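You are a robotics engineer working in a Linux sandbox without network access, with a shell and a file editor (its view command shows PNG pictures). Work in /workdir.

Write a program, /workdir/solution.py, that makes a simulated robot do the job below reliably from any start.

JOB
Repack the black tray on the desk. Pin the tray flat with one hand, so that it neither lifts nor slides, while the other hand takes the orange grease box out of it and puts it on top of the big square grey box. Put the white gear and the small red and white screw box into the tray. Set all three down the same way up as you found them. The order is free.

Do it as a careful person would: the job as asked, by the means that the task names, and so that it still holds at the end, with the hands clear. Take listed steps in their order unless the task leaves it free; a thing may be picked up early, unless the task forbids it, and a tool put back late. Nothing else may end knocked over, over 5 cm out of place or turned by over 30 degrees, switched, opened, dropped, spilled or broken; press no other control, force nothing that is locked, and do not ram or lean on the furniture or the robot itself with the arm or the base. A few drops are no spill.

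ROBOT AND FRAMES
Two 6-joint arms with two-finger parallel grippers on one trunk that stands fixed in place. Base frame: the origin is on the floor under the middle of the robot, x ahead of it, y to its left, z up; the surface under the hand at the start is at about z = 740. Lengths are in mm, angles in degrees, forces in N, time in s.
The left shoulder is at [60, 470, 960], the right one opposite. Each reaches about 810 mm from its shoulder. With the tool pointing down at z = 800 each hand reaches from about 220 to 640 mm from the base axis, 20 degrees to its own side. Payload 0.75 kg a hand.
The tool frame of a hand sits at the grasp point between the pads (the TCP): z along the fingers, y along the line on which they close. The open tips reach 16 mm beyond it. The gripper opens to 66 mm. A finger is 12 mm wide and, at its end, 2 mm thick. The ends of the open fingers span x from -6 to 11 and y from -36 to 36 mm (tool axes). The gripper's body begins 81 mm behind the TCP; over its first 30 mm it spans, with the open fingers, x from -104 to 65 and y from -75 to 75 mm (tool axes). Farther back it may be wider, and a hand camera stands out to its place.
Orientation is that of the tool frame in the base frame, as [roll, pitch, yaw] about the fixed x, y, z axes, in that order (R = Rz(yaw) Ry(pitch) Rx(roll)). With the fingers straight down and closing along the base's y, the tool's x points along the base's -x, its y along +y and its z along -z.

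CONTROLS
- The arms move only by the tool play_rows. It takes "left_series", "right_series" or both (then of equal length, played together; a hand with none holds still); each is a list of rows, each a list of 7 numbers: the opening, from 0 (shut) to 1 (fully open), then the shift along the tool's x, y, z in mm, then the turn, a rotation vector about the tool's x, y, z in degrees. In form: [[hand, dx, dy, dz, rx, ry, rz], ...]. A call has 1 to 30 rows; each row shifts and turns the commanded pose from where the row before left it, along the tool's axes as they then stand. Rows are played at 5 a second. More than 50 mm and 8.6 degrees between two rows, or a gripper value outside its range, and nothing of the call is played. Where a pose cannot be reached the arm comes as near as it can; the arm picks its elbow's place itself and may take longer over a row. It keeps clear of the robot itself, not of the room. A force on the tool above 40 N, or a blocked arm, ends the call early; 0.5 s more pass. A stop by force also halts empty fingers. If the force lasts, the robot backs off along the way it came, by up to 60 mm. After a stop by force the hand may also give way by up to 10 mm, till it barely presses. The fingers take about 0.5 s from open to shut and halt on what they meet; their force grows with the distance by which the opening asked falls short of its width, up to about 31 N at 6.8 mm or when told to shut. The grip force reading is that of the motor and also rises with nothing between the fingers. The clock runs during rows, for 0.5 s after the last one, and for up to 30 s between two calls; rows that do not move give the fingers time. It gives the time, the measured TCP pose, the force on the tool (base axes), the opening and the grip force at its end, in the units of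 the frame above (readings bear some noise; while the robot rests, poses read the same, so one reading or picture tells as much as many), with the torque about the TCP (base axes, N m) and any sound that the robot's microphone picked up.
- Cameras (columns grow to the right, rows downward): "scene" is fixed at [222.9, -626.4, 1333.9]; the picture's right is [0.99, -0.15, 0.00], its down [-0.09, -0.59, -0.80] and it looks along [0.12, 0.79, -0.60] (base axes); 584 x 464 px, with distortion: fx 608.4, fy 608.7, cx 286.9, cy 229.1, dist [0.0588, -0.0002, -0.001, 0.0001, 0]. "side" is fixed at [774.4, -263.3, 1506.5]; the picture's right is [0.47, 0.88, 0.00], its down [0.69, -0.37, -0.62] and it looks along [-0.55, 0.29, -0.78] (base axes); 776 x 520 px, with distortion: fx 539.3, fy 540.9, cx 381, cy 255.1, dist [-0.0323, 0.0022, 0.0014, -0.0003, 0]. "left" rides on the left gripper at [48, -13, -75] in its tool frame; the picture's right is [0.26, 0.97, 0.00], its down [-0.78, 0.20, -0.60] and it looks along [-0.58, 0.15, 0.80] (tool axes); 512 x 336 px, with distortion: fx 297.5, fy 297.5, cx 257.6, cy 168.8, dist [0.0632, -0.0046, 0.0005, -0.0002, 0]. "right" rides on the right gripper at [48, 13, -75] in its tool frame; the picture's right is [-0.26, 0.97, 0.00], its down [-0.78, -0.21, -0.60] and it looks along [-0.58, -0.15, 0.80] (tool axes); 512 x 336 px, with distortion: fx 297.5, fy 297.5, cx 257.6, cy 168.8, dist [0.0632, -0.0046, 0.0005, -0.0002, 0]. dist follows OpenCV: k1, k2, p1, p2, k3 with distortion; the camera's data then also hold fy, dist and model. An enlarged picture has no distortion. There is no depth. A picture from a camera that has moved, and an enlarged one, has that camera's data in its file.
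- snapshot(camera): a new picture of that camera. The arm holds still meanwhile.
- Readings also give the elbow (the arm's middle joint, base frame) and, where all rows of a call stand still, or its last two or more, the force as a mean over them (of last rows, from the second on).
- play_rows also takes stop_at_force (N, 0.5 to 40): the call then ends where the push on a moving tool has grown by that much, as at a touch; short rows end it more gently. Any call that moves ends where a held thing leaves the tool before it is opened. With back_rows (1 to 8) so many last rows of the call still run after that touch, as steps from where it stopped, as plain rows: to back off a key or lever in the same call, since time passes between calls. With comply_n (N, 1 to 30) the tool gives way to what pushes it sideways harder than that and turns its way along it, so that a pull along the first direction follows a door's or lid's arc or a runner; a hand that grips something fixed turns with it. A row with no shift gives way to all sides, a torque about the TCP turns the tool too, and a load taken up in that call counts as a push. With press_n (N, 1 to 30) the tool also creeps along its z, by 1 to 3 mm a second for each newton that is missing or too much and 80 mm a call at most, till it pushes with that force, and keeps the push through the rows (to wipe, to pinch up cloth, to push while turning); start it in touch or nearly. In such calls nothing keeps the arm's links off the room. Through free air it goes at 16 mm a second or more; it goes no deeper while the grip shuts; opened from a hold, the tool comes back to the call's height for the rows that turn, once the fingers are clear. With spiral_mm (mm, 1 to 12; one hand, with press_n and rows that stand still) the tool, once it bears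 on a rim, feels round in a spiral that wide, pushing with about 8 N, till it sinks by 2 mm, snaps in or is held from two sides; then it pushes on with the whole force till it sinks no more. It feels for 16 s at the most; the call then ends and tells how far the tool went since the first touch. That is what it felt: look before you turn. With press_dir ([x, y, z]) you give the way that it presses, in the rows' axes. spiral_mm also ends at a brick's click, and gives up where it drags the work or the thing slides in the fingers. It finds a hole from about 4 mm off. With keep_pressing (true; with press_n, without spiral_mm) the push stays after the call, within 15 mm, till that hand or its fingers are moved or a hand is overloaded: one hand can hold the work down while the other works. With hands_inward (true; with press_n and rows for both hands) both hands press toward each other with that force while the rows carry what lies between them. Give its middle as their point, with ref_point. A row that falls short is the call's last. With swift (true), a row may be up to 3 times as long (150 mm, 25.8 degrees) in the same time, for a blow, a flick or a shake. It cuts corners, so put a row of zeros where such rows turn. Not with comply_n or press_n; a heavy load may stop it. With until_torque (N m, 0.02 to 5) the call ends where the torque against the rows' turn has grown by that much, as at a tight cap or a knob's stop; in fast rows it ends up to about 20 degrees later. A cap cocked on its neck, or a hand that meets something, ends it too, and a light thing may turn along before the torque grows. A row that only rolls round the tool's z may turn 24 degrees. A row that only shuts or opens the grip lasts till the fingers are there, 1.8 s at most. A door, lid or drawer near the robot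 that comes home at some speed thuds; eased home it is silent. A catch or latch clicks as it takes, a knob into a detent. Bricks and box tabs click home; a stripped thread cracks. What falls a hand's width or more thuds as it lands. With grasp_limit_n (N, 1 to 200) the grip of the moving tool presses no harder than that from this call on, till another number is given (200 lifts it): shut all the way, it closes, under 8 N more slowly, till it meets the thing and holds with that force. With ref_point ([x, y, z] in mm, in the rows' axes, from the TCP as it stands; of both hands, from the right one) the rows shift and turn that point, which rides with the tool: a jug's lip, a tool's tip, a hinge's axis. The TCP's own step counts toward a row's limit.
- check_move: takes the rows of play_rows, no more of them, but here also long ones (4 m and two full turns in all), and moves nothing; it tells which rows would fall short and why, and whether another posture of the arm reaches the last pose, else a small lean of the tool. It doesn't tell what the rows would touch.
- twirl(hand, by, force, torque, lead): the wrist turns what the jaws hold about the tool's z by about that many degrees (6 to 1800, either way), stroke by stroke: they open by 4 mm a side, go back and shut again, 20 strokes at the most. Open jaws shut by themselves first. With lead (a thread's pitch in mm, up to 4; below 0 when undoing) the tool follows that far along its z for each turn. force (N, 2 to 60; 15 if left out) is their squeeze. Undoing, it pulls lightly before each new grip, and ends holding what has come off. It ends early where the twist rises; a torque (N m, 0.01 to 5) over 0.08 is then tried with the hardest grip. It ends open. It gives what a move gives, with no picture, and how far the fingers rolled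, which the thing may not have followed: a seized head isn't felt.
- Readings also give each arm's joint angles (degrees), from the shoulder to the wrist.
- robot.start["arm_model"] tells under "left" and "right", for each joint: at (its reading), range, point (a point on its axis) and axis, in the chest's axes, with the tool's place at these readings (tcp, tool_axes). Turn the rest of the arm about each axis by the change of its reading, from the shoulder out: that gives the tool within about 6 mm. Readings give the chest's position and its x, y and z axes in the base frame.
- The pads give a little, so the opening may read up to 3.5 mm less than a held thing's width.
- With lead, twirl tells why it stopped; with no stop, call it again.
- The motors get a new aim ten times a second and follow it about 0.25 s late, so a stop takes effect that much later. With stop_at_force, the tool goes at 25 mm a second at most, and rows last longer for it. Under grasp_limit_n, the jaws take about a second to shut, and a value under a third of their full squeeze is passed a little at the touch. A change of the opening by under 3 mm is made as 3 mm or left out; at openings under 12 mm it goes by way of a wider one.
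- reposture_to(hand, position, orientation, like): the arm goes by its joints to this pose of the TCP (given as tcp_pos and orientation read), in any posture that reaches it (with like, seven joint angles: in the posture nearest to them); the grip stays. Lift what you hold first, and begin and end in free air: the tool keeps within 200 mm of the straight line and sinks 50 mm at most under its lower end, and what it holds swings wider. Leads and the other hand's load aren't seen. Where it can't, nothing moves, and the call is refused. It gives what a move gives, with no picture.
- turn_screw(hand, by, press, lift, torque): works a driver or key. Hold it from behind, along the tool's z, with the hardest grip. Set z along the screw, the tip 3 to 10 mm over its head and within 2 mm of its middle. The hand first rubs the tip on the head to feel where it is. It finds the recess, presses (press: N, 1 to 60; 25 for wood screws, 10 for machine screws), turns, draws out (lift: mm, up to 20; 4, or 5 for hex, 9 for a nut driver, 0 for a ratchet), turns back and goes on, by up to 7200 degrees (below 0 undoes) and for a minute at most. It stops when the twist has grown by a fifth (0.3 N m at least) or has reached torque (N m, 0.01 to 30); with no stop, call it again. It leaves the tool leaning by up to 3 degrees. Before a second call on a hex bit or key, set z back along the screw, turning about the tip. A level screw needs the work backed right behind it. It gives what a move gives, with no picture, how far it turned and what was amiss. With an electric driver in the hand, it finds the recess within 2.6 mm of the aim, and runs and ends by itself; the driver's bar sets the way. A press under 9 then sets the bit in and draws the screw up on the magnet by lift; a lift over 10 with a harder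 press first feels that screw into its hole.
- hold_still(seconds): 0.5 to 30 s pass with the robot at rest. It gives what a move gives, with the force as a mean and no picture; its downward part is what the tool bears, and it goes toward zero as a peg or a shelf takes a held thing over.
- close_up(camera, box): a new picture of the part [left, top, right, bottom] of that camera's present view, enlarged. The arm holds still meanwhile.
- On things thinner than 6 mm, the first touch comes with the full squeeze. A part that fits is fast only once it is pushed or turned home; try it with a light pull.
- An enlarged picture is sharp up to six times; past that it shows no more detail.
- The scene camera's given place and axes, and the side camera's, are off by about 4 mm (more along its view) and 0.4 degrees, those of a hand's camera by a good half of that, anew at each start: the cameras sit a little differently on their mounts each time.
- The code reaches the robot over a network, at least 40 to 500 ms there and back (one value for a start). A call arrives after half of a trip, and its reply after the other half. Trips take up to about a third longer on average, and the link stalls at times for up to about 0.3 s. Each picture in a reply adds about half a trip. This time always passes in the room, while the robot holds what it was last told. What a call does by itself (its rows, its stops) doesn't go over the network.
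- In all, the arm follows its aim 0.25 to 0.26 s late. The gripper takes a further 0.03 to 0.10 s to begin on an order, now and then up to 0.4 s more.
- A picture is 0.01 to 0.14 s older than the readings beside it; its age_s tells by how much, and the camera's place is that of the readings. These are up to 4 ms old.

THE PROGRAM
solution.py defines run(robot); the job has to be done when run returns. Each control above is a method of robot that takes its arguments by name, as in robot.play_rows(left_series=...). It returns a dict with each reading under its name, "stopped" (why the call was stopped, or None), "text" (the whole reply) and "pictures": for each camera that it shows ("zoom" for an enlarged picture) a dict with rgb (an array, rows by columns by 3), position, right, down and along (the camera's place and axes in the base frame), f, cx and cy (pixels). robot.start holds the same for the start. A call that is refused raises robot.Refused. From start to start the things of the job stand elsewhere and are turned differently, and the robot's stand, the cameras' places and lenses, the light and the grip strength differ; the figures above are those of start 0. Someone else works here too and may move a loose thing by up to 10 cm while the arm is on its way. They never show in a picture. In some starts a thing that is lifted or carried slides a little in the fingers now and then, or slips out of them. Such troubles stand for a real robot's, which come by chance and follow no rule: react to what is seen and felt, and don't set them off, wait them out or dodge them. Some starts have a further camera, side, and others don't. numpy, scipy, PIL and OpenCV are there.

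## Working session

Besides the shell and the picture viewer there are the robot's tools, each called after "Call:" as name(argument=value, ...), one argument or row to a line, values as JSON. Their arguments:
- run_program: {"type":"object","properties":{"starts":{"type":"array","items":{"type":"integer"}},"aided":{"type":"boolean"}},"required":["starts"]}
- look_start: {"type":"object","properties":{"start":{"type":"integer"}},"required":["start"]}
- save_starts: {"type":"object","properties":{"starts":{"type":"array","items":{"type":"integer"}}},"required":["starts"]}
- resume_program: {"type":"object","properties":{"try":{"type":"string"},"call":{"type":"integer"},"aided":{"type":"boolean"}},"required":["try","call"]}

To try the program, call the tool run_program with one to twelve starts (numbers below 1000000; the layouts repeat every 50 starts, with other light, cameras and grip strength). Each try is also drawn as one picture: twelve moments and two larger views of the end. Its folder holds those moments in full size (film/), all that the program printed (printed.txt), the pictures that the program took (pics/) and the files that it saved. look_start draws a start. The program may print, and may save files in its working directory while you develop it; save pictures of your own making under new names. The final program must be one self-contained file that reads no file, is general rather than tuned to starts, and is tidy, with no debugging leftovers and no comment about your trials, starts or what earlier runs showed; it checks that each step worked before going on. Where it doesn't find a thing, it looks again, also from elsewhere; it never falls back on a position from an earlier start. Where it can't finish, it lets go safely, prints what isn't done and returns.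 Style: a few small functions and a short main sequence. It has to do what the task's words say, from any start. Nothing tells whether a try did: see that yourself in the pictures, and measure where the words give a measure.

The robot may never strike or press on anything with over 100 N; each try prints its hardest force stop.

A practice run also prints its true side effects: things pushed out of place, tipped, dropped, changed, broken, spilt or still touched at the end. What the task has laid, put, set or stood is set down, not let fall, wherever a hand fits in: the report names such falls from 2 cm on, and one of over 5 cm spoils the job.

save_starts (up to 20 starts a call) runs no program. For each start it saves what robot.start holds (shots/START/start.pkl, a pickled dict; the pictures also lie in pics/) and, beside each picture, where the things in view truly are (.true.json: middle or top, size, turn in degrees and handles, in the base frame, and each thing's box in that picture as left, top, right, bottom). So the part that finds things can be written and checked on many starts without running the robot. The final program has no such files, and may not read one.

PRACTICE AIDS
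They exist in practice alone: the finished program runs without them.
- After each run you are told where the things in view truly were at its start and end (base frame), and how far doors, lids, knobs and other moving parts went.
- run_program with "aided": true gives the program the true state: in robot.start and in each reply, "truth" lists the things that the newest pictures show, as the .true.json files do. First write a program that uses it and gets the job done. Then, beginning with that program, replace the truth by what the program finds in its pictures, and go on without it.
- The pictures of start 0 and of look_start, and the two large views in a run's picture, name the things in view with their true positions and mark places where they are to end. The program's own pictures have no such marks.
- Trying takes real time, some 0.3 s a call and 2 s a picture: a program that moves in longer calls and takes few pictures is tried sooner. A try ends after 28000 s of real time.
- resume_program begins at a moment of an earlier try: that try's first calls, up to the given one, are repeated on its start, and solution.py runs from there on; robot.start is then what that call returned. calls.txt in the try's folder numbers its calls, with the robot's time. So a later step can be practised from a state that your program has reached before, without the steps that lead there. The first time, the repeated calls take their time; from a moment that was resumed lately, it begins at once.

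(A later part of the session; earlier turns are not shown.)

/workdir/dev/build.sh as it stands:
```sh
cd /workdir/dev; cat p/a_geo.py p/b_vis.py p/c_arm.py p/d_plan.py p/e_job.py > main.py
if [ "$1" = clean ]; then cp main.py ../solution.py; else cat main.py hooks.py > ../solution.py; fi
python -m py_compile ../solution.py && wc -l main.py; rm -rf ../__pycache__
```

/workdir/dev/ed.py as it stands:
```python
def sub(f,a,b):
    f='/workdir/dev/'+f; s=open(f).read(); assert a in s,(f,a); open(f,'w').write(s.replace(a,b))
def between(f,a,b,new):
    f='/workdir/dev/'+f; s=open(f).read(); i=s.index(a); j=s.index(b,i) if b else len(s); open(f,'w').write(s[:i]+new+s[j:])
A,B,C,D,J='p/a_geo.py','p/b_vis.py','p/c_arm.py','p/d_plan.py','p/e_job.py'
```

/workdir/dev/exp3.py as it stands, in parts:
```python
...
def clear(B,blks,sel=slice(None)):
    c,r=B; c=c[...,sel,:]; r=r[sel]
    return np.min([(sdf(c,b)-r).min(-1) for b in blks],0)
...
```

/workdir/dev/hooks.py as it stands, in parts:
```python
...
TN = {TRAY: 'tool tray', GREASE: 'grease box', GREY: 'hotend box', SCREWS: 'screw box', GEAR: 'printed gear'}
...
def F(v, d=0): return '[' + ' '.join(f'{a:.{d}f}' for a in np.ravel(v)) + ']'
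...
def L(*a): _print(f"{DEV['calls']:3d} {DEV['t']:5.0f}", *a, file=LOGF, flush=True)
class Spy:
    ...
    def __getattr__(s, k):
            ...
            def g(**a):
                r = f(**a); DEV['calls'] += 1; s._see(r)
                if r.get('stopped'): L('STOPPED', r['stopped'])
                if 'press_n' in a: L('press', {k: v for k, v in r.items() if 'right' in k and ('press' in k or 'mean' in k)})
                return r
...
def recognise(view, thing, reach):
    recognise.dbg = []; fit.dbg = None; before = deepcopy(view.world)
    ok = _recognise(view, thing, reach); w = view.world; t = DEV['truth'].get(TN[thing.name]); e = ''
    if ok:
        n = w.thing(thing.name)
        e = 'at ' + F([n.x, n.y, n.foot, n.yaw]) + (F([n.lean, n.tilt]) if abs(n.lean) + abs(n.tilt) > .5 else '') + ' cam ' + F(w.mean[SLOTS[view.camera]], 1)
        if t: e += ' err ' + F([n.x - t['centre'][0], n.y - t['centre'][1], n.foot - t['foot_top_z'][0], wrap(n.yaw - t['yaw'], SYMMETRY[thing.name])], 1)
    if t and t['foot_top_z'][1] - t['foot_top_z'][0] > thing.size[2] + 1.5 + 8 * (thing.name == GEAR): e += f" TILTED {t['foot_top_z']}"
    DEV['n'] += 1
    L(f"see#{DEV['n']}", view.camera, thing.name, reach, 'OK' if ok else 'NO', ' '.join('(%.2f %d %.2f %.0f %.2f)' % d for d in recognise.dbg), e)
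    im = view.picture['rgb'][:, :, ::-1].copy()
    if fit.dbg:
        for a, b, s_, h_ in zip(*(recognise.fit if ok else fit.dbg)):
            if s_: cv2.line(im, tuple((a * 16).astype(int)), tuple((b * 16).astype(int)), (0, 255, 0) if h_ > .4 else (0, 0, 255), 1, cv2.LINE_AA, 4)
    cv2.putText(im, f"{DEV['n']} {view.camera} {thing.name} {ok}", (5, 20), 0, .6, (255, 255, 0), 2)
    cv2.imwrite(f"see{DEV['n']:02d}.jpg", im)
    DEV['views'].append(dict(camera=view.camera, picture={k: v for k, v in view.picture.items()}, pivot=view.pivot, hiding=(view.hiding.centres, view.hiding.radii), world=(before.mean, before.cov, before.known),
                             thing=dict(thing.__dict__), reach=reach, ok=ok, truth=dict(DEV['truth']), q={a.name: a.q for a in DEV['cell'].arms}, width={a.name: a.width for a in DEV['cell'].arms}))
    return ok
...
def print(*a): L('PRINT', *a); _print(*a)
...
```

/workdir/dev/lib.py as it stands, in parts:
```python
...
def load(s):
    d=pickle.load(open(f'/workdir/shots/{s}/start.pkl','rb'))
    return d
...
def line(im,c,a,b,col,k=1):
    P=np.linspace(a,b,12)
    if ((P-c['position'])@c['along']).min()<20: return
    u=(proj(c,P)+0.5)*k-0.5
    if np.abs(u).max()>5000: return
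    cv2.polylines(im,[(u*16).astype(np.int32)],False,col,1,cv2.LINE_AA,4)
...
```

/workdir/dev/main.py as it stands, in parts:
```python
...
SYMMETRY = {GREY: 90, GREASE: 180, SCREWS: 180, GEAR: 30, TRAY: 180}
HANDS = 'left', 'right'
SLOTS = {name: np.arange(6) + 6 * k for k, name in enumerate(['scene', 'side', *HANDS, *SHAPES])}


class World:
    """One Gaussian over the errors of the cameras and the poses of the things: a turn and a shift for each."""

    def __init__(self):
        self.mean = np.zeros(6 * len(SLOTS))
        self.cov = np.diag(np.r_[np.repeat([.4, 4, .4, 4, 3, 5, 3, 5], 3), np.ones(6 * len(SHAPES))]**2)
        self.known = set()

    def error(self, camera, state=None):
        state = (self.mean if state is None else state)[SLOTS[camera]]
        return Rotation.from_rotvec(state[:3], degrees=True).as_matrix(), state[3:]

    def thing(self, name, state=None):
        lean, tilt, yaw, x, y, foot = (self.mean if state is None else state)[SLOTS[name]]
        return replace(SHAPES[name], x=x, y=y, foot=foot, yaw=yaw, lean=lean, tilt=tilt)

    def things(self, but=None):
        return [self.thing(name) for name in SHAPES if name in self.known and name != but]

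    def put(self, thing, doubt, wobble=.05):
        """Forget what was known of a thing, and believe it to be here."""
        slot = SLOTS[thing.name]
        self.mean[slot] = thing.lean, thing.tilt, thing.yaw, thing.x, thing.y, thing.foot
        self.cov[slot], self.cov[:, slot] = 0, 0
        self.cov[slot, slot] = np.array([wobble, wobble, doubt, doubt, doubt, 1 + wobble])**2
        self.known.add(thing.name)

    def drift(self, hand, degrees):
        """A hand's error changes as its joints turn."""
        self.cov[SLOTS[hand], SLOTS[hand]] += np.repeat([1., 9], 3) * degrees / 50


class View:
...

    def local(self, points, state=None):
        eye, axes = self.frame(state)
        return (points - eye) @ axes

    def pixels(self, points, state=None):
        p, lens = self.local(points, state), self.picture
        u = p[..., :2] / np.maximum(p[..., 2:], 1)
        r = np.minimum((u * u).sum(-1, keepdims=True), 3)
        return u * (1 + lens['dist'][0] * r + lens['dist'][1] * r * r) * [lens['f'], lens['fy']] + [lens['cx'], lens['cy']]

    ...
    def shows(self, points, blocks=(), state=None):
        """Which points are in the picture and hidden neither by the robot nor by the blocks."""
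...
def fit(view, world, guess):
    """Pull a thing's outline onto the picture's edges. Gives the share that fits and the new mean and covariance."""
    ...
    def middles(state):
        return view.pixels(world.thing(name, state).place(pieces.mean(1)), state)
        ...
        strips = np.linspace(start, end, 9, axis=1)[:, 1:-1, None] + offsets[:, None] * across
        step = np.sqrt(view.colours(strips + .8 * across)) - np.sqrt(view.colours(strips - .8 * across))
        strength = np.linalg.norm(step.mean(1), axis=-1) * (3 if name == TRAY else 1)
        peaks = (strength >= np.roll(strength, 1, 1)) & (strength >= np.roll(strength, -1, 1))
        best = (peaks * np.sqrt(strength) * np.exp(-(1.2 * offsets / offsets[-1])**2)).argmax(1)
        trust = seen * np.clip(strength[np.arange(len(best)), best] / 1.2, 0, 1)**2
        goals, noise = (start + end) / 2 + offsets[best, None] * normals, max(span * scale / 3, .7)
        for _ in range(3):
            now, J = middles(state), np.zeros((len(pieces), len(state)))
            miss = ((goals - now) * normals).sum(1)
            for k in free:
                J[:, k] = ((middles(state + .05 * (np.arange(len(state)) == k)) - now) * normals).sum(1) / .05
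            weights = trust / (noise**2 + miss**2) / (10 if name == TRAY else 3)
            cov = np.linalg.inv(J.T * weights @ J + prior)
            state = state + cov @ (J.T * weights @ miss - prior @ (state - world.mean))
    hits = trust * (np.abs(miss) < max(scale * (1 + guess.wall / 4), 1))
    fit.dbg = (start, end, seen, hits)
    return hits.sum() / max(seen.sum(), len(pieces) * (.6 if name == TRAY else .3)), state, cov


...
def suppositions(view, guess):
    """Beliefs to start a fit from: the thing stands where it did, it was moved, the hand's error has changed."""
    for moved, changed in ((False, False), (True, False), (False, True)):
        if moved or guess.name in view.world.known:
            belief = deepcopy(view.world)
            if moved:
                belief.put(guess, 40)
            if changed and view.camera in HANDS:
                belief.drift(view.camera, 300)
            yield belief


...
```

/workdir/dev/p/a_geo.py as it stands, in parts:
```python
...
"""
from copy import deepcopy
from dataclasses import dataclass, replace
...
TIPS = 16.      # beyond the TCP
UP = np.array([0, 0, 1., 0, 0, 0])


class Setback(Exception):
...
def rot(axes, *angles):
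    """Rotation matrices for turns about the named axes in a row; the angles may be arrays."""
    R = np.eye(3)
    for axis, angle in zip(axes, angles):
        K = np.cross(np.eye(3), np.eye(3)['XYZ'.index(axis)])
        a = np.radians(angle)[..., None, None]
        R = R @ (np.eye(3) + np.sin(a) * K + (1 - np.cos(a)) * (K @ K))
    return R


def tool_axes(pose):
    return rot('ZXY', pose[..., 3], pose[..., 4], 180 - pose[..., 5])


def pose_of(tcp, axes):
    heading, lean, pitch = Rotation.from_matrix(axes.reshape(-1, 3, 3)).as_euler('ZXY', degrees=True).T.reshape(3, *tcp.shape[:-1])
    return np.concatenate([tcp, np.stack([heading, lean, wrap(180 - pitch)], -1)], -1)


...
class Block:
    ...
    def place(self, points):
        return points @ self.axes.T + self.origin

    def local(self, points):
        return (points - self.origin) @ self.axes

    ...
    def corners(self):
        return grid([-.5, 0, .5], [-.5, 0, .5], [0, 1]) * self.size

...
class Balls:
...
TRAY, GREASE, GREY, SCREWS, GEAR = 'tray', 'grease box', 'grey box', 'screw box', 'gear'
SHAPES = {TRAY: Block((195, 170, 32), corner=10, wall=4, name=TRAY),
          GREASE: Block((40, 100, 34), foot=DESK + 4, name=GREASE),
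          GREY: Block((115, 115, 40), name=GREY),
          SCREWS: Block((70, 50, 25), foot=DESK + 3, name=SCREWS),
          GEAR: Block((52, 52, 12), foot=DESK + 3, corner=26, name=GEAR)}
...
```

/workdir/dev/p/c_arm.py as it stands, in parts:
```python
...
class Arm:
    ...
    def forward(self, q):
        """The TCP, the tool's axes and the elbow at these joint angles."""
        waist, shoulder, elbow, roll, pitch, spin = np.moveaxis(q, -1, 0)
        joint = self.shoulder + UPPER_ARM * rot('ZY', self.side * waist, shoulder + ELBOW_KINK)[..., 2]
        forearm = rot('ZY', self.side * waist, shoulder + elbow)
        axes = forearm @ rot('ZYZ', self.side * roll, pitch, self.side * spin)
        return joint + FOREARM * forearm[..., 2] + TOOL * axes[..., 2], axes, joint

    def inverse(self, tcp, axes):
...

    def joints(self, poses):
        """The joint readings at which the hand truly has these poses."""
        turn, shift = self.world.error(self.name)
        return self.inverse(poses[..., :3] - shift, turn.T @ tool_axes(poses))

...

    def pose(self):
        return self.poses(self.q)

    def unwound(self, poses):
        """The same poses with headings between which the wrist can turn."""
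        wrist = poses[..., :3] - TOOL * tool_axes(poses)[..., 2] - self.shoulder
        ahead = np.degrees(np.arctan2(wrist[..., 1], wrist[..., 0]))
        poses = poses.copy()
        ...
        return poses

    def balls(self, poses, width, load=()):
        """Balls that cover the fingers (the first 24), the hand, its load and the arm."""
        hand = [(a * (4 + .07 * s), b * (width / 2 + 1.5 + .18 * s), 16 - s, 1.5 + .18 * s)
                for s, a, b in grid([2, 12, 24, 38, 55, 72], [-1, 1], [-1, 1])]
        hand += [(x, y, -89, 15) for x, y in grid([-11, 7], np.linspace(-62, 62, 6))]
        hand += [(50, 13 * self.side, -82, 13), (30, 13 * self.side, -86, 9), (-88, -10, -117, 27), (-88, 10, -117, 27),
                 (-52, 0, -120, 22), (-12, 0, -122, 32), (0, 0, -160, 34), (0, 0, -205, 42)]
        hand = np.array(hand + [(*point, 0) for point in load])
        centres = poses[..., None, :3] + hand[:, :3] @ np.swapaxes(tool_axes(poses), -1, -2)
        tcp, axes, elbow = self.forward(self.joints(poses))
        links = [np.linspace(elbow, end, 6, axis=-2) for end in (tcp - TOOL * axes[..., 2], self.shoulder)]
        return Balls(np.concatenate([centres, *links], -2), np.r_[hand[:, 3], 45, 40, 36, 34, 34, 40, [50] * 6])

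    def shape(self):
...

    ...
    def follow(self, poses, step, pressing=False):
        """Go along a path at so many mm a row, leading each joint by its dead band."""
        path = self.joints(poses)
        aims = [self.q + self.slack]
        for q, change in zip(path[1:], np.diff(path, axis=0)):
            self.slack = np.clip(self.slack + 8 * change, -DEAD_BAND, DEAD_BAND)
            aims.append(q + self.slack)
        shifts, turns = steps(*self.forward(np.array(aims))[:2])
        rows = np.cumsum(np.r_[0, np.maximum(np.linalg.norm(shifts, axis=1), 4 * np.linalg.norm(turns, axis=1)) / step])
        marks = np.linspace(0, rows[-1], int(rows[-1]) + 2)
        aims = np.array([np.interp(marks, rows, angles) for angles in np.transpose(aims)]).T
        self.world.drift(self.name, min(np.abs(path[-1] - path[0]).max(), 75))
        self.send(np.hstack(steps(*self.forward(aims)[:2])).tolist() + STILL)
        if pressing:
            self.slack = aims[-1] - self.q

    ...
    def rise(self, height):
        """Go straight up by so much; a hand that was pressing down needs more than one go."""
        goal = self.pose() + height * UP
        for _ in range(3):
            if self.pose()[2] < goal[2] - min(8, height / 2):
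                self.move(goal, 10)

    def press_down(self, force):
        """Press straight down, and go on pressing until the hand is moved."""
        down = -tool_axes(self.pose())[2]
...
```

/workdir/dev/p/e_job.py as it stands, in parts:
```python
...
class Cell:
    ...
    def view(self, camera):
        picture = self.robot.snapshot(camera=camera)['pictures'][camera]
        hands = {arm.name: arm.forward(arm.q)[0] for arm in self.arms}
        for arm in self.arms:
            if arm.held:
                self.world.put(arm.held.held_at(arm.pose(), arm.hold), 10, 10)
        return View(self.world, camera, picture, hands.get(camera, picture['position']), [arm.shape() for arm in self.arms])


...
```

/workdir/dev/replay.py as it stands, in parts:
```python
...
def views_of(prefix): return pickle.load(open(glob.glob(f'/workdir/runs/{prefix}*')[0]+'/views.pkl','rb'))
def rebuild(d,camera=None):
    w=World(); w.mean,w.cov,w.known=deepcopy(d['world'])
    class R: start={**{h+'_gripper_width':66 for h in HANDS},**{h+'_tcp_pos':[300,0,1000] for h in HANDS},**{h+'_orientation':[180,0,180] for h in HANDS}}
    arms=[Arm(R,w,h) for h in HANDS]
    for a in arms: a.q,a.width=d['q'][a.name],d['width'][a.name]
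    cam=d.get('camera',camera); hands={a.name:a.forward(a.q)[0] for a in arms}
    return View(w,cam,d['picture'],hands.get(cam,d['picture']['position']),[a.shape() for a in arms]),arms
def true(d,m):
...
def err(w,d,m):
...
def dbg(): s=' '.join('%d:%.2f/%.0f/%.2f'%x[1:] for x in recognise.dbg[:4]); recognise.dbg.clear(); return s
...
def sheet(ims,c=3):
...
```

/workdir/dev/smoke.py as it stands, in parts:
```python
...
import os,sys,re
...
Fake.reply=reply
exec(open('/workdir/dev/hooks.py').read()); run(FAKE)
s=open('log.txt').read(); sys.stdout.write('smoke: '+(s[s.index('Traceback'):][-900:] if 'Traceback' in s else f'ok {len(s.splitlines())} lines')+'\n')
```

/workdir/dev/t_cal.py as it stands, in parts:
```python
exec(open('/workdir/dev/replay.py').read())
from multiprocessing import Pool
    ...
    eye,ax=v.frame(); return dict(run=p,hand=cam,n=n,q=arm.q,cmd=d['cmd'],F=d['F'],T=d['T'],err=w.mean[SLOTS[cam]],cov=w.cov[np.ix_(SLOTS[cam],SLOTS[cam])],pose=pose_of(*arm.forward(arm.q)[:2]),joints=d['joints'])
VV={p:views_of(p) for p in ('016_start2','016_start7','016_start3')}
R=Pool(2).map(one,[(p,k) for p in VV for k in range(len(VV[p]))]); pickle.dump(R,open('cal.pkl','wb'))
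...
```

```bash
cd /workdir/dev; export OMP_NUM_THREADS=1 OPENBLAS_NUM_THREADS=1; cat > t_cal2.py <<'E'
exec(open('/workdir/dev/replay.py').read())
R=[r for r in pickle.load(open('cal.pkl','rb')) if r['n']>=2]
_,arms=rebuild(views_of('016_start2')[0]); AR=dict(zip(HANDS,arms))
def jac(a,q):
    p,A,_=a.forward(q); J=[]
    for k in range(6):
        p2,A2,_=a.forward(q+.01*np.eye(6)[k]); J.append(np.r_[Rotation.from_matrix(A2@A.T).as_rotvec(degrees=True),p2-p]/.01)
    return np.array(J).T
def mount(a,q):
    p,A,_=a.forward(q); c=A@[48,13*a.side,-75]; M=np.zeros((6,6)); M[:3,:3]=A; M[3:,3:]=A; M[3:,:3]=np.cross(A.T,-c).T*np.pi/180; return M
def grav(a,q):
    def U(q):
        p,A,e=a.forward(q); w=p-200*A[:,2]; return 9.81e-3*(.8*(e[2]+960)/2+.9*(e[2]+w[2])/2+.9*(w+A@[-10,0,90])[2])
    return -np.array([U(q+.01*np.eye(6)[k])-U(q) for k in range(6)])/np.radians(.01)
for r in R: a=AR[r['hand']]; r['J'],r['M'],r['g']=jac(a,r['q']),mount(a,r['q']),grav(a,r['q']); r['W']=np.linalg.cholesky(np.linalg.inv(r['cov']+np.diag([.15]*3+[.5]*3)**2)).T
G=sorted({(r['run'],r['hand']) for r in R})
def solve(name,own,prior,shared=lambda r:np.zeros((6,0)),show=False):
    n=len(prior); m=shared(R[0]).shape[1]; X=[]
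    for r in R:
        x=np.zeros((6,n*len(G)+m)); g=G.index((r['run'],r['hand'])); x[:,g*n:g*n+n]=own(r); x[:,n*len(G):]=shared(r); X.append(x)
    A=np.vstack([r['W']@x for r,x in zip(R,X)]+[np.diag(1/np.r_[np.tile(prior,len(G)),[10]*m])]); b=np.hstack([r['W']@r['err'] for r in R]+[np.zeros(n*len(G)+m)])
    s=np.linalg.lstsq(A,b,rcond=None)[0]; res=np.array([r['err']-x@s for r,x in zip(R,X)])
    print(name,'chi2/n %.2f'%(((A@s-b)**2).sum()/6/len(R)),'rms',res.std(0),'shared',(s[n*len(G):]*100).round()/100 if m else '')
    if show:
        for g,k in enumerate(G): print('   ',k,s[g*n:g*n+n])
    return s
np.set_printoptions(precision=2)
print(len(R))
solve('const',lambda r:np.eye(6),[5]*3+[10]*3)
solve('joint',lambda r:r['J'],[4]*6)
pm=[4]*6+[.25]*3+[2.3]*3
solve('joint+mount',lambda r:np.c_[r['J'],r['M']],pm,show=True)
solve('joint+mount+sag',lambda r:np.c_[r['J'],r['M']],pm,lambda r:(r['J']*r['g'])[:,1:],show=True)
solve('joint+mount+sag+lash',lambda r:np.c_[r['J'],r['M']],pm,lambda r:np.c_[(r['J']*r['g'])[:,1:],(r['J']*np.tanh(r['g']/.05))[:,3:]])
solve('joint+mount+sag+dir',lambda r:np.c_[r['J'],r['M']],pm,lambda r:np.c_[(r['J']*r['g'])[:,1:],(r['J']*np.sign(r['cmd']-r['q']))])
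solve('joint+mount+base+sag',lambda r:np.c_[r['J'],r['M'],np.eye(6)],pm+[1]*3+[5]*3,lambda r:(r['J']*r['g'])[:,1:],show=True)
solve('joint+mount+gain+sag',lambda r:np.c_[r['J'],r['M'],r['J']*(r['q']-[50,15,90,0,70,0])/100],pm+[2]*6,lambda r:(r['J']*r['g'])[:,1:],show=True)
# stiffness
R=pickle.load(open('cal.pkl','rb'))
for g in G:
    Q=[r for r in R if (r['run'],r['hand'])==g]; tau=np.array([jac(AR[r['hand']],r['q']).T@np.r_[np.radians(r['T']),np.array(r['F'])/1000]*180/np.pi for r in Q]); d=np.array([r['cmd']-r['q'] for r in Q])
    print(g,'k Nm/deg',np.array([-np.polyfit(d[:,k],tau[:,k],1)[0] for k in range(6)]),'corr',np.array([np.corrcoef(d[:,k],tau[:,k])[0,1] for k in range(6)]),'band',np.median(np.abs(d),0))
E
python t_cal2.py
```

```text
59
const chi2/n 50.55 rms [1.67 1.51 1.31 8.   5.54 5.31] shared 
joint chi2/n 3.29 rms [0.48 0.35 0.26 3.14 3.11 2.3 ] shared 
joint+mount chi2/n 1.27 rms [0.51 0.33 0.23 2.05 2.44 1.6 ] shared 
    ('016_start2', 'left') [-1.71 -0.16  0.15  6.03 -0.62 -0.84  0.02  0.17  0.02  1.56 -1.91 -7.22]
    ('016_start2', 'right') [-0.85 -0.07  0.23  2.74 -0.68  0.49 -0.08 -0.09  0.    2.32  0.41 -2.65]
    ('016_start3', 'left') [ 0.63  0.26 -0.11 -2.51  0.14 -1.27 -0.24 -0.02  0.01 -0.84 -0.35 -0.26]
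    ('016_start3', 'right') [ 0.26 -0.05 -0.01 -0.89  0.08  0.82 -0.04 -0.24  0.01  0.3  -1.   -1.7 ]
    ('016_start7', 'left') [ 0.03  0.22 -0.44 -2.67  2.02  0.28 -0.48  0.   -0.01 -0.02  0.74  8.6 ]
    ('016_start7', 'right') [-1.85 -0.5   1.02  5.4  -0.89  0.44  0.29  0.18 -0.01 -3.18  0.24  0.81]
joint+mount+sag chi2/n 1.26 rms [0.51 0.34 0.23 2.06 2.45 1.58] shared [ 0.01  0.   -0.02 -0.1  -0.35]
    ('016_start2', 'left') [-1.71 -0.18  0.16  6.02 -0.64 -0.82  0.01  0.17  0.02  1.6  -1.97 -7.31]
    ('016_start2', 'right') [-0.84 -0.1   0.22  2.74 -0.68  0.5  -0.09 -0.09  0.    2.33  0.4  -2.72]
    ('016_start3', 'left') [ 0.64  0.23 -0.1  -2.51  0.1  -1.26 -0.24 -0.02  0.01 -0.85 -0.35 -0.36]
    ('016_start3', 'right') [ 0.26 -0.08 -0.01 -0.88  0.06  0.81 -0.05 -0.25  0.01  0.29 -1.04 -1.78]
    ('016_start7', 'left') [ 0.03  0.17 -0.43 -2.68  1.98  0.3  -0.49 -0.   -0.01 -0.02  0.71  8.56]
    ('016_start7', 'right') [-1.85 -0.53  1.01  5.4  -0.91  0.44  0.29  0.17 -0.01 -3.11  0.25  0.72]
joint+mount+sag+lash chi2/n 1.24 rms [0.51 0.34 0.23 2.07 2.44 1.58] shared [ 0.    0.01 -0.07 -0.4   0.76  0.02  0.1  -0.08]
joint+mount+sag+dir chi2/n 1.26 rms [0.51 0.34 0.23 2.07 2.45 1.59] shared [ 0.01 -0.   -0.07 -0.11 -0.26  0.   -0.   -0.01  0.02 -0.01 -0.03]
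joint+mount+base+sag chi2/n 0.39 rms [0.38 0.27 0.16 1.57 1.43 1.29] shared [-0.   -0.    0.02 -0.04 -0.15]
    ('016_start2', 'left') [-1.82 -0.05 -0.36  5.93 -0.77 -1.18 -0.16 -0.05  0.02  1.54 -1.47 -2.22 -0.23  0.07  0.23 -4.51  5.31  0.92]
    ('016_start2', 'right') [-0.82  0.2   0.    2.84 -0.71  0.45 -0.04 -0.1   0.    2.05  0.46 -0.92 -0.04 -0.23 -0.15 -1.39 -1.78  1.84]
    ('016_start3', 'left') [ 0.55  0.43  0.01 -2.39  0.14 -1.22 -0.12 -0.    0.   -0.73  0.33 -1.3   0.24 -0.27 -0.15  0.19 -2.51  1.27]
    ('016_start3', 'right') [ 0.37  0.05  0.03 -0.98  0.08  0.78 -0.05 -0.26  0.01  0.54 -0.85 -2.11  0.09  0.21 -0.09  1.6   0.11  0.82]
    ('016_start7', 'left') [ 0.63  0.17  0.03 -2.53  2.29  0.64 -0.25  0.2  -0.02 -0.18  1.59  5.41  0.3  -0.19  0.04  7.68 -2.41 -0.33]
    ('016_start7', 'right') [-1.39  0.33  0.52  5.24 -1.03  0.38  0.12  0.2  -0.01 -4.74  0.21  3.13  0.4  -0.23 -0.53  0.38 -5.29  5.43]
joint+mount+gain+sag chi2/n 0.81 rms [0.49 0.33 0.26 1.92 2.08 1.42] shared [ 0.02  0.    0.02 -0.17 -0.04]
    ('016_start2', 'left') [-1.78 -1.01  0.86  6.   -0.82 -0.75 -0.16  0.1   0.02  1.48 -2.17 -4.66  0.67  0.59 -0.4  -0.13 -0.08 -0.05]
    ('016_start2', 'right') [-0.9  -0.51  0.47  2.79 -0.67  0.47 -0.08 -0.08  0.    1.76  0.22 -1.26  0.44  0.16 -0.02 -0.   -0.05  0.06]
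    ('016_start3', 'left') [ 0.64  0.45 -0.39 -2.51  0.18 -1.29 -0.23 -0.1   0.01 -0.52 -0.23 -0.94 -0.22 -0.5   0.19  0.11  0.11  0.09]
    ('016_start3', 'right') [ 0.28 -0.12  0.02 -0.88 -0.06  0.81 -0.02 -0.23  0.01  0.51 -0.84 -2.26 -0.25 -0.36 -0.16  0.07 -0.26  0.02]
    ('016_start7', 'left') [ 0.12  1.27 -1.22 -2.66  2.15  0.23 -0.41  0.06 -0.01  0.77  1.06  3.86 -1.28 -1.4  -0.11  0.18 -0.07  0.07]
    ('016_start7', 'right') [-1.8  -0.48  0.79  5.36 -0.77  0.51  0.2   0.06 -0.01 -2.96  0.34  0.06 -0.13  0.47  0.33 -0.06  0.46  0.38]
('016_start2', 'left') k Nm/deg [ 2.14 -0.12  8.18  0.35 -1.97  0.04] corr [-0.27  0.05 -0.9  -0.38  0.27 -0.38] band [0.12 0.63 0.37 0.64 0.44 0.5 ]
('016_start2', 'right') k Nm/deg [-0.59 -0.14  4.38 -0.32 -1.08  0.05] corr [ 0.05  0.09 -0.67  0.26  0.18 -0.33] band [0.13 0.69 0.49 0.36 0.17 0.36]
('016_start3', 'left') k Nm/deg [-0.01 -0.08  0.11  0.02 -0.05 -0.  ] corr [ 0.07  0.42 -0.35 -0.53  0.18  0.39] band [21.67  6.02 14.71 12.68  9.48 19.55]
('016_start3', 'right') k Nm/deg [ 0.28  0.12  4.26  0.19 -5.04  0.09] corr [-0.03 -0.07 -0.76 -0.21  0.73 -0.88] band [0.15 0.75 0.55 0.33 0.3  0.45]
('016_start7', 'left') k Nm/deg [-0.17  0.21 -0.12  0.09  0.21 -0.  ] corr [ 0.2  -0.23  0.11 -0.5  -0.19  0.04] band [0.52 1.03 1.42 0.82 1.16 1.14]
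('016_start7', 'right') k Nm/deg [ 1.    0.34  0.85 -0.15 -0.65  0.07] corr [-0.14 -0.24 -0.35  0.15  0.17 -0.77] band [0.17 1.02 0.68 0.57 0.37 0.4 ]
```

```bash
cd /workdir/dev; export OMP_NUM_THREADS=1 OPENBLAS_NUM_THREADS=1; cat > /tmp/k.py <<'E'
src=open('/workdir/dev/t_cal2.py').read().split('for r in R: a=')[0]; exec(src); np.set_printoptions(precision=2)
R=pickle.load(open('cal.pkl','rb'))
for r in R[14:27]+R[41:48]:
    tau=jac(AR[r['hand']],r['q']).T@np.r_[np.radians(r['T']),np.array(r['F'])/1000]*180/np.pi
    print(r['hand'][0],tau,r['cmd']-r['q'],(np.delete(r['joints'],2)-r['q']))
E
python /tmp/k.py; head -c 1500 ../runs/016_start2/calls.txt; ls ../runs/016_start2; python - <<'E'
import lib
d=lib.load(2); print(d['arm_model']['right'])
E
```

```text
r [-1.53 -1.19  3.43  0.52  1.84 -0.06] [ 0.13  0.63 -0.56  0.32 -0.74 -0.1 ] [ 0.01  0.02  0.02 -0.05 -0.09 -0.  ]
r [ 1.35  0.66  5.22 -0.61  2.8  -0.13] [-0.05  0.75 -0.67 -0.36  0.05  0.32] [ 0.01  0.03  0.01 -0.04 -0.08 -0.08]
r [ 2.28  3.21  5.54  0.2   5.37 -0.04] [ 0.02  1.14 -2.02 -0.46  1.24  0.42] [ 0.07 -0.08  0.31 -0.06 -0.17 -0.06]
r [ 1.9   0.18 -5.48 -0.42 -4.5   0.04] [ 0.07 -1.65  0.58 -0.53 -0.3   0.31] [ 0.01 -0.04  0.04 -0.06 -0.06 -0.01]
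r [ 1.16  1.25 -4.27 -0.08 -2.23 -0.06] [-0.37 -1.16 -0.04  0.93  0.06 -1.14] [-0.02  0.01  0.01 -0.16 -0.03  0.12]
r [-0.69 -0.08 -4.43  0.55 -1.37 -0.11] [-0.48 -0.43  0.32 -0.22  0.45  0.24] [ 0.05  0.09 -0.1  -0.07 -0.06  0.04]
r [-2.06  0.37  4.69  0.91  2.4   0.09] [-0.4   0.85 -0.59  0.36 -0.16 -0.77] [-0.04  0.07 -0.06  0.04  0.14 -0.02]
r [ 1.92  1.06  5.41 -1.06  3.14 -0.01] [-0.15  0.69 -0.49  0.12  0.13  0.36] [ 0.04 -0.01  0.08  0.   -0.02 -0.04]
r [-2.76  0.54  5.01  0.73  3.58 -0.04] [-0.05  0.65 -0.74  0.21  0.13 -0.52] [ 0.01  0.07  0.08  0.05 -0.01 -0.04]
r [ 0.47 -3.03 -2.72  0.1  -0.55 -0.14] [-0.03  0.45  0.49 -0.17 -0.24  0.41] [ 0.    0.04 -0.02  0.09  0.01 -0.11]
r [ 0.48  0.11 -4.1  -0.14 -3.14 -0.  ] [-0.13 -1.03  0.26  0.57  0.17 -0.38] [-0.01  0.08  0.05  0.09 -0.03 -0.07]
r [-0.8   0.23  4.53  0.38  2.74  0.13] [-0.36  0.09  0.34  0.69 -1.03 -0.2 ] [ 0.03  0.07  0.03 -0.14 -0.06  0.07]
r [-5.65  1.67  5.41  0.42  6.49  0.04] [-0.02  0.05 -0.02  0.52  0.05 -0.08] [-0.09  0.01 -0.08  0.1  -0.07 -0.19]
r [-0.15 -1.33 -1.97 -0.13  0.55  0.07] [ 0.3   1.03  0.1   1.16 -0.43 -0.66] [ 0.03  0.16 -0.01 -0.13  0.05  0.17]
r [-2.27  0.57  4.71  0.85  3.3  -0.07] [-0.45  0.34 -0.56  0.94 -0.21 -0.11] [-0.01  0.08  0.02 -0.04 -0.12  0.  ]
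r [ 1.76  2.1   4.82 -0.42  3.89  0.05] [-0.11 -0.39  1.43  0.12 -0.41 -0.07] [ 0.02 -0.03  0.11 -0.   -0.14 -0.01]
r [-0.73  1.14 -4.26 -0.   -2.08  0.02] [-0.09 -1.78  0.75  0.52 -0.7  -0.45] [-0.03  0.09 -0.04 -0.17  0.05  0.16]
r [-0.81  2.36 -1.55  0.22 -0.74 -0.1 ] [ 0.17 -1.34  0.65  0.17  0.49  0.45] [ 0.01  0.06 -0.06 -0.11  0.08  0.05]
r [-0.56  3.68  3.04  0.66 -0.04  0.09] [-0.34 -1.23 -0.72  0.72  0.36 -0.88] [-0.05  0.04 -0.03 -0.09 -0.06  0.01]
r [ 1.64  0.62  4.42 -0.47  2.43 -0.05] [-0.57  0.75 -0.47  0.3   0.5  -0.07] [0.07 0.01 0.03 0.02 0.01 0.  ]
1 3.4 s play_rows
2 6.8 s play_rows
3 15.9 s play_rows
4 16.0 s snapshot
5 20.5 s play_rows
6 20.6 s snapshot
7 27.5 s play_rows
8 28.4 s play_rows
9 28.8 s snapshot
10 35.4 s play_rows
11 36.6 s play_rows
12 36.7 s snapshot
13 41.9 s play_rows
14 42.0 s snapshot
15 48.6 s play_rows
16 50.4 s play_rows
17 50.5 s snapshot
18 54.6 s play_rows
19 54.7 s snapshot
20 59.0 s play_rows
21 59.0 s snapshot
22 62.3 s play_rows
23 62.4 s snapshot
24 67.6 s play_rows
25 67.7 s snapshot
26 69.6 s play_rows
27 69.6 s snapshot
28 75.3 s play_rows
29 75.4 s snapshot
30 81.9 s play_rows
31 82.0 s snapshot
32 86.0 s play_rows
33 86.1 s snapshot
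34 90.5 s play_rows
35 100.2 s play_rows
36 103.7 s play_rows
37 103.7 s snapshot
38 109.6 s play_rows
39 109.7 s snapshot
40 111.9 s play_rows
41 112.0 s snapshot
42 114.7 s play_rows
43 114.7 s snapshot
44 117.3 s play_rows
45 117.3 s snapshot
46 122.1 s play_rows
47 122.2 s snapshot
48 127.4 s play_rows
49 127.5 s snapshot
50 133.1 s play_rows
51 133.2 s snapshot
52 137.2 s play_rows
53 137.3 s snapshot
54 143.3 s play_rows
55 143.4 s snapshot
56 146.1 s play_rows
57 146.1 s snapshot
58 149.2 s play_rows
59 149.3 s snapshot
60 151.1 s play_rows
61 151.2 s snapshot
62 153.2 s play_rows
calls.txt
film
film.png
pics
printed.txt
solution.py
views.pkl
{'at': [53.99, 26.61, 0.0, 61.1, 0.02, 93.07, 53.98], 'range': [[-175.0, 175.0], [-104.0, 70.0], [0.0, 0.0], [2.0, 178.0], [-175.0, 175.0], [-105.0, 126.0], [-175.0, 175.0]], 'point': [[60.0, -470.0, -48.0], [60.0, -470.0, 0.0], [60.0, -470.0, 0.0], [170.3, -318.2, 241.5], [287.8, -156.6, 249.5], [346.5, -75.7, 253.5], [345.7, -76.9, 148.8]], 'axis': [[0.0, 0.0, 1.0], [-0.8089, 0.5879, 0.0], [0.0, 0.0, 0.0], [-0.8089, 0.5879, 0.0], [0.5874, 0.8083, 0.0398], [-0.809, 0.5879, 0.0004], [-0.0084, -0.0108, -0.9999]], 'slides': [False, False, False, False, False, False, False], 'tcp': [344.9, -77.9, 53.8], 'tool_axes': [[-1.0, 0.0006, 0.0076], [0.0005, 0.9999, -0.0108], [-0.0076, -0.0108, -0.9999]]}
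```

```bash
cd /workdir/dev; export OMP_NUM_THREADS=1 OPENBLAS_NUM_THREADS=1; python - <<'E'
from ed import *
between(B,"HANDS = 'left', 'right'","    def thing(self, name","""HANDS = 'left', 'right'

# What is unknown, and by how much: a camera's turn and shift on its mount; for a hand also the errors of
# its joint readings and the shift of its shoulder; and a thing's turn and place.
FIXED_CAMERA = [.4, .4, .4, 3.5, 3.5, 6]
HAND_CAMERA = [.25, .25, .25, 2.5, 2.5, 3.5] + [.6, .5, .6, 4, 1.8, 1] + [4, 4, 4]
DOUBTS = {'scene': FIXED_CAMERA, 'side': FIXED_CAMERA, **dict.fromkeys(HANDS, HAND_CAMERA), **dict.fromkeys(SHAPES, [1] * 6)}
SLOTS = {name: np.arange(end - len(DOUBTS[name]), end) for name, end in zip(DOUBTS, np.cumsum([*map(len, DOUBTS.values())]))}


class World:
    \"\"\"One Gaussian over all that is unknown.\"\"\"

    def __init__(self):
        root = np.diag(np.concatenate([*DOUBTS.values()]))
        for hand in HANDS:      # the readings of waist and forearm err in ways that nearly cancel at the fingertips
            root[SLOTS[hand][6], SLOTS[hand][9]] = -1.1
        self.mean, self.cov, self.known = np.zeros(len(root)), root @ root.T, set()

    def error(self, camera, state=None):
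        return (self.mean if state is None else state)[SLOTS[camera]]

""")
between(B,"    def drift(self, hand","    def local(self, points, state","""    def drift(self, hand, amount):
        \"\"\"The errors of an arm's readings change a little as it moves, and more under a load.\"\"\"
        slot = SLOTS[hand][6:]
        self.cov[slot, slot] += (amount * np.array([.3, .3, .3, 1, 1, 1, 3, 3, 3]))**2


class View:
    \"\"\"A picture, with the parts of the robot that may stand in its way.\"\"\"

    def __init__(self, world, camera, picture, arms):
        self.world, self.camera, self.picture = world, camera, picture
        self.arm = next((copy(arm) for arm in arms if arm.name == camera), None)
        gain = np.clip(225 / np.percentile(picture['rgb'][..., 0], 98), 1, 1.4)
        self.image = cv2.GaussianBlur((picture['rgb'] * gain).astype(np.float32), (0, 0), .7)
        self.mount = picture['position'], np.array([picture[key] for key in ('right', 'down', 'along')]).T
        if self.arm:
            tcp, axes, _ = self.arm.forward(self.arm.q)
            self.mount = (self.mount[0] - tcp) @ axes, axes.T @ self.mount[1]
        hiding = [arm.shape() for arm in arms]
        self.hiding = Balls(self.local(np.vstack([b.centres for b in hiding])), np.hstack([b.radii for b in hiding]) + 1.5)

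    def frame(self, state=None):
        \"\"\"The camera's true place and axes.\"\"\"
        error, (eye, axes) = self.world.error(self.camera, state), self.mount
        if self.arm:
            tcp, tool, _ = self.arm.truly(self.arm.q, state)
            eye, axes = tcp + tool @ eye, tool @ axes
        return eye + axes @ error[3:6], axes @ Rotation.from_rotvec(error[:3], degrees=True).as_matrix()

""")
sub(A,"from copy import deepcopy","from copy import copy, deepcopy")
sub(B,"belief.drift(view.camera, 300)","belief.drift(view.camera, 1)")
sub(B,"""        for _ in range(3):
            now, J = middles(state), np.zeros((len(pieces), len(state)))
            miss = ((goals - now) * normals).sum(1)
            for k in free:
                J[:, k] = ((middles(state + .05 * (np.arange(len(state)) == k)) - now) * normals).sum(1) / .05
""","""        now, J = middles(state), np.zeros((len(pieces), len(state)))
        for k in free:
            J[:, k] = ((middles(state + .02 * (np.arange(len(state)) == k)) - now) * normals).sum(1) / .02
        for _ in range(4):
            miss = ((goals - middles(state)) * normals).sum(1)
""")
between(C,"    def joints(self, poses):","    def pose(self):",'''    def truly(self, q, state=None):
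        """The same as forward, with the errors of the readings allowed for."""
        error = self.world.error(self.name, state)
        tcp, axes, elbow = self.forward(q + error[6:12])
        return tcp + error[12:], axes, elbow

    def joints(self, poses):
        """The joint readings at which the hand truly has these poses."""
        error = self.world.error(self.name)
        return self.inverse(poses[..., :3] - error[12:], tool_axes(poses)) - error[6:12]

    def poses(self, q):
        return self.unwound(pose_of(*self.truly(q)[:2]))

''')
sub(C,"tcp, axes, elbow = self.forward(self.joints(poses))","tcp, axes, elbow = self.truly(self.joints(poses))")
sub(C,"self.world.drift(self.name, min(np.abs(path[-1] - path[0]).max(), 75))","self.world.drift(self.name, min(np.abs(path[-1] - path[0]).max() / 200, .15))")
sub(A,"""        K = np.cross(np.eye(3), np.eye(3)['XYZ'.index(axis)])
        a = np.radians(angle)[..., None, None]
""","""        K, a = CROSS[axis], np.radians(angle)[..., None, None]
""")
sub(A,"UP = np.array([0, 0, 1., 0, 0, 0])\n","UP = np.array([0, 0, 1., 0, 0, 0])\nCROSS = {name: np.cross(np.eye(3), axis) for name, axis in zip('XYZ', np.eye(3))}\n")
sub(J,"        hands = {arm.name: arm.forward(arm.q)[0] for arm in self.arms}\n","")
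sub(J,"picture, hands.get(camera, picture['position']), [arm.shape() for arm in self.arms])","picture, self.arms)")
sub('hooks.py',"pivot=view.pivot, hiding=(view.hiding.centres, view.hiding.radii), ","")
sub('hooks.py',"' cam ' + F(w.mean[SLOTS[view.camera]], 1)","(' j ' + F(w.mean[SLOTS[view.camera]][6:], 1) if view.arm else '')")
sub('hooks.py',"                if r.get('stopped'): L('STOPPED', r['stopped'])\n","""                if r.get('stopped'): L('STOPPED', r['stopped'], {k: v for k, v in r.items() if 'force' in k})
                odd = [l for l in r.get('text', '').splitlines() if any(w in l.lower() for w in ('short', 'sound', 'thud', 'near', 'itself', 'longer'))]
                if odd: L('TEXT', ' | '.join(odd)[:300])
""")
s=open('replay.py').read()
s=s.replace("    w=World(); w.mean,w.cov,w.known=deepcopy(d['world'])\n","""    w=World()
    if len(d['world'][0])==len(w.mean): w.mean,w.cov,w.known=deepcopy(d['world'])
""").replace("""; hands={a.name:a.forward(a.q)[0] for a in arms}
    return View(w,cam,d['picture'],hands.get(cam,d['picture']['position']),[a.shape() for a in arms]),arms""","""
    return View(w,cam,d['picture'],arms),arms""")
open('replay.py','w').write(s)
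E
sh build.sh; python smoke.py; cat > t_seq.py <<'E'
"""Feed the calibration views one after another; print how far the hand's predicted pose was off each time."""
exec(open('/workdir/dev/replay.py').read())
from multiprocessing import Pool
def one(p):
    V=views_of(p); w=World(); out=[]
    for m in TN: w.put(replace(true(V[0],m),x=true(V[0],m).x+5,y=true(V[0],m).y-4),5)
    for d in V:
        d=dict(d,world=(w.mean,w.cov,w.known)); v,arms=rebuild(d); w=v.world; w.drift(d['camera'],.15); a=v.arm; p0=a.pose(); n=''; t0=time.time()
        for m in sorted((GREY,SCREWS,GREASE),key=lambda m:-v.shows(w.thing(m).place(w.thing(m).corners())).mean()):
            t=w.thing(m); recognise.dbg.clear()
            if v.shows(t.place(t.corners()[1::2])).mean()>.6: n+='Y' if recognise(v,t,45) else 'N'; n+=str(len(recognise.dbg))
        out.append(f"{a.name[0]}{n}:{np.linalg.norm((a.pose()-p0)[:3]):.1f}")
    return ' '.join(out)+f"\n  {w.error('left')} {w.error('right')[6:]} {[err(w,d,m) for m in (GREY,GREASE)]}"
for o in Pool(2).imap(one,('016_start2','016_start7','016_start3')): print(o)
E
time python t_seq.py
```

```text
1027 main.py
smoke: ok 103 lines
lY1Y1N6:6.1 lY1Y1:0.4 lN6N9Y1:2.3 lY1Y1:0.7 lY1Y1:0.8 lY1Y1:0.9 lN9Y1:1.4 lN3Y1:1.1 lY1Y1:0.9 lY1:0.5 lY1Y1:0.4 lY1Y1:0.6 lY1Y1Y1:1.4 lY1Y1:0.7 rY1Y1:10.1 rY3Y1:6.0 rY1Y1:0.5 rY1Y1:0.9 rY1Y1:0.8 rY1Y1:0.6 rY1Y1:1.6 rY3Y1:0.4 rN3Y2:0.2 rY1Y1:1.5 rY1Y1:0.7 rY1Y1:0.8 rY3Y1:0.4
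  [-0.1 -0.   0.1 -1.4 -0.6 -1.7 -1.7  0.1 -0.4  6.3 -0.8 -0.9  0.3  2.7  2.1] [-1.   0.3 -0.1  2.8 -0.6  0.4  1.3 -3.9  1.4] [array([ 4. , -3.4, -0.2]), array([ 3.2, -3.4, -0.1])]
lY9Y1:6.4 lY1Y1Y1:10.1 lN9Y3:1.8 lY1Y1:2.1 lY1Y1Y1:1.2 lY1:1.4 lN6Y1Y1:1.0 lN6N9Y1:0.4 lY1Y1:0.4 lY1Y1:0.4 lY1Y1:2.0 lY1Y1:1.2 lY1N6:0.4 lY6Y1:0.4 rY1:15.5 rY1Y1:3.1 rY1Y6:4.0 rY3Y1Y1:0.4 rY1Y1:0.8 rY1Y1:0.2 rY1Y1:0.6 rY1Y1:1.5 rY1Y1:0.8 rY1Y1Y1:0.5 rY1Y1:1.6 rY1:1.9 rY1Y1Y1:0.5 rY1:1.0
  [ 0.2  0.2  0.1  1.7 -2.4  4.7  0.6  0.4  0.  -2.6  2.3  0.6  7.5 -2.   1.7] [-1.4  0.1  0.6  5.3 -1.   0.8  0.9 -4.6  5.1] [array([-0.8,  0.8,  0.4]), array([-1.3,  0.9,  0.1])]
lN3:0.0 lY1Y1:4.1 lY1:1.6 lY1Y1:1.5 lY1Y1:0.2 lY1Y1Y1:0.6 lY1Y1:0.3 lY1Y1:0.2 lY1Y1:0.8 lY1Y1N6:0.2 lN6Y1Y1:0.3 lY1Y1:0.9 lY1Y1:0.5 lY3Y1:0.4 rY1N6:2.6 rY1N6:5.2 rY1Y1Y1:2.7 rY1N9:0.4 rY3Y3:1.1 rY1Y1N6:0.3 rY1Y9Y1:1.1 rY3Y1Y1:0.2 rY3Y3:0.6 rY1Y1:0.9 rY3Y1:0.5 rY1Y1:0.4 rY1Y1N3:0.5 rY3Y1Y1:0.4
  [-0.1  0.1  0.1  0.   1.1 -0.5  0.8  0.3  0.  -2.5  0.1 -1.2  4.1 -3.1  0.4] [ 0.2  0.2  0.  -1.   0.1  1.   2.1 -0.8  1.8] [array([ 2.3, -1.7, -0.6]), array([ 1.7, -2.3, -0.1])]
real	0m31.467s
user	0m45.330s
sys	0m1.559s
```

```bash
cd /workdir/dev; export OMP_NUM_THREADS=1 OPENBLAS_NUM_THREADS=1; cat > t_seq2.py <<'E'
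exec(open('/workdir/dev/replay.py').read())
from multiprocessing import Pool
def one(p):
    V=views_of(p); w=World(); out=[]
    for m in TN: w.put(true(V[0],m),3)
    for d in V:
        d=dict(d,world=(w.mean,w.cov,w.known)); v,arms=rebuild(d); w=v.world; w.drift(d['camera'],.15)
        for m in sorted((GREY,SCREWS,GREASE,GEAR),key=lambda m:-v.shows(w.thing(m).place(w.thing(m).corners())).mean()):
            t=w.thing(m); recognise.dbg.clear()
            if v.shows(t.place(t.corners()[1::2])).mean()>.6:
                ok=recognise(v,t,45); r=recognise.dbg[0] if recognise.dbg else None; im=None
                if not ok or r[2]<.8:
                    fit(v,w,w.thing(m)); c=v.pixels(t.origin+[0,0,20]); im=v.picture['rgb'][:,:,::-1].copy(); im=cv2.resize(im,None,fx=2,fy=2,interpolation=cv2.INTER_CUBIC)
                    for a,b,s_,h_ in zip(*fit.dbg):
                        if s_: cv2.line(im,tuple(((a*2+.5)*16).astype(int)),tuple(((b*2+.5)*16).astype(int)),(0,255,0) if h_>.4 else (0,0,255),1,cv2.LINE_AA,4)
                    im=cv2.getRectSubPix(im,(256,220),tuple(c*2)); cv2.putText(im,'%s %.2f %.2f %.2f'%(ok,r[0],r[2],r[4]) if r else 'nosearch',(3,15),0,.5,(255,255,0),1)
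                out.append((m,ok,r,im))
    return out
R=sum(Pool(2).map(one,('016_start2','016_start7','016_start3')),[])
for m in (GREY,SCREWS,GREASE,GEAR):
    Q=[r for r in R if r[0]==m]; A=np.array([r[2] for r in Q if r[2]]); print(m,sum(r[1] for r in Q),'/',len(Q),'score',np.percentile(A[:,0],[0,10,50])*100,'share',np.percentile(A[:,2],[0,10,25,50])*100,'wrong',np.percentile(A[:,4],[50,90,100])*100)
sheet([r[3] for r in R if r[3] is not None][:30],6)
E
time python t_seq2.py
```

```text
grey box 48 / 54 score [40.9 61.4 74.7] share [44.4 77.9 86.2 95.3] wrong [ 9.  14.2 34. ]
screw box 54 / 63 score [48.9 71.2 84.6] share [ 55.6  88.6  92.8 100. ] wrong [10.9 18.  43.2]
grease box 56 / 61 score [56.4 67.8 86.5] share [66.8 90.3 96.4 98.1] wrong [10.  13.4 31.4]
gear 35 / 40 score [48.6 69.9 89.6] share [54.9 63.6 70.3 75.9] wrong [ 9.5 12.  34.3]
real	0m49.775s
user	1m10.351s
sys	0m1.764s
```

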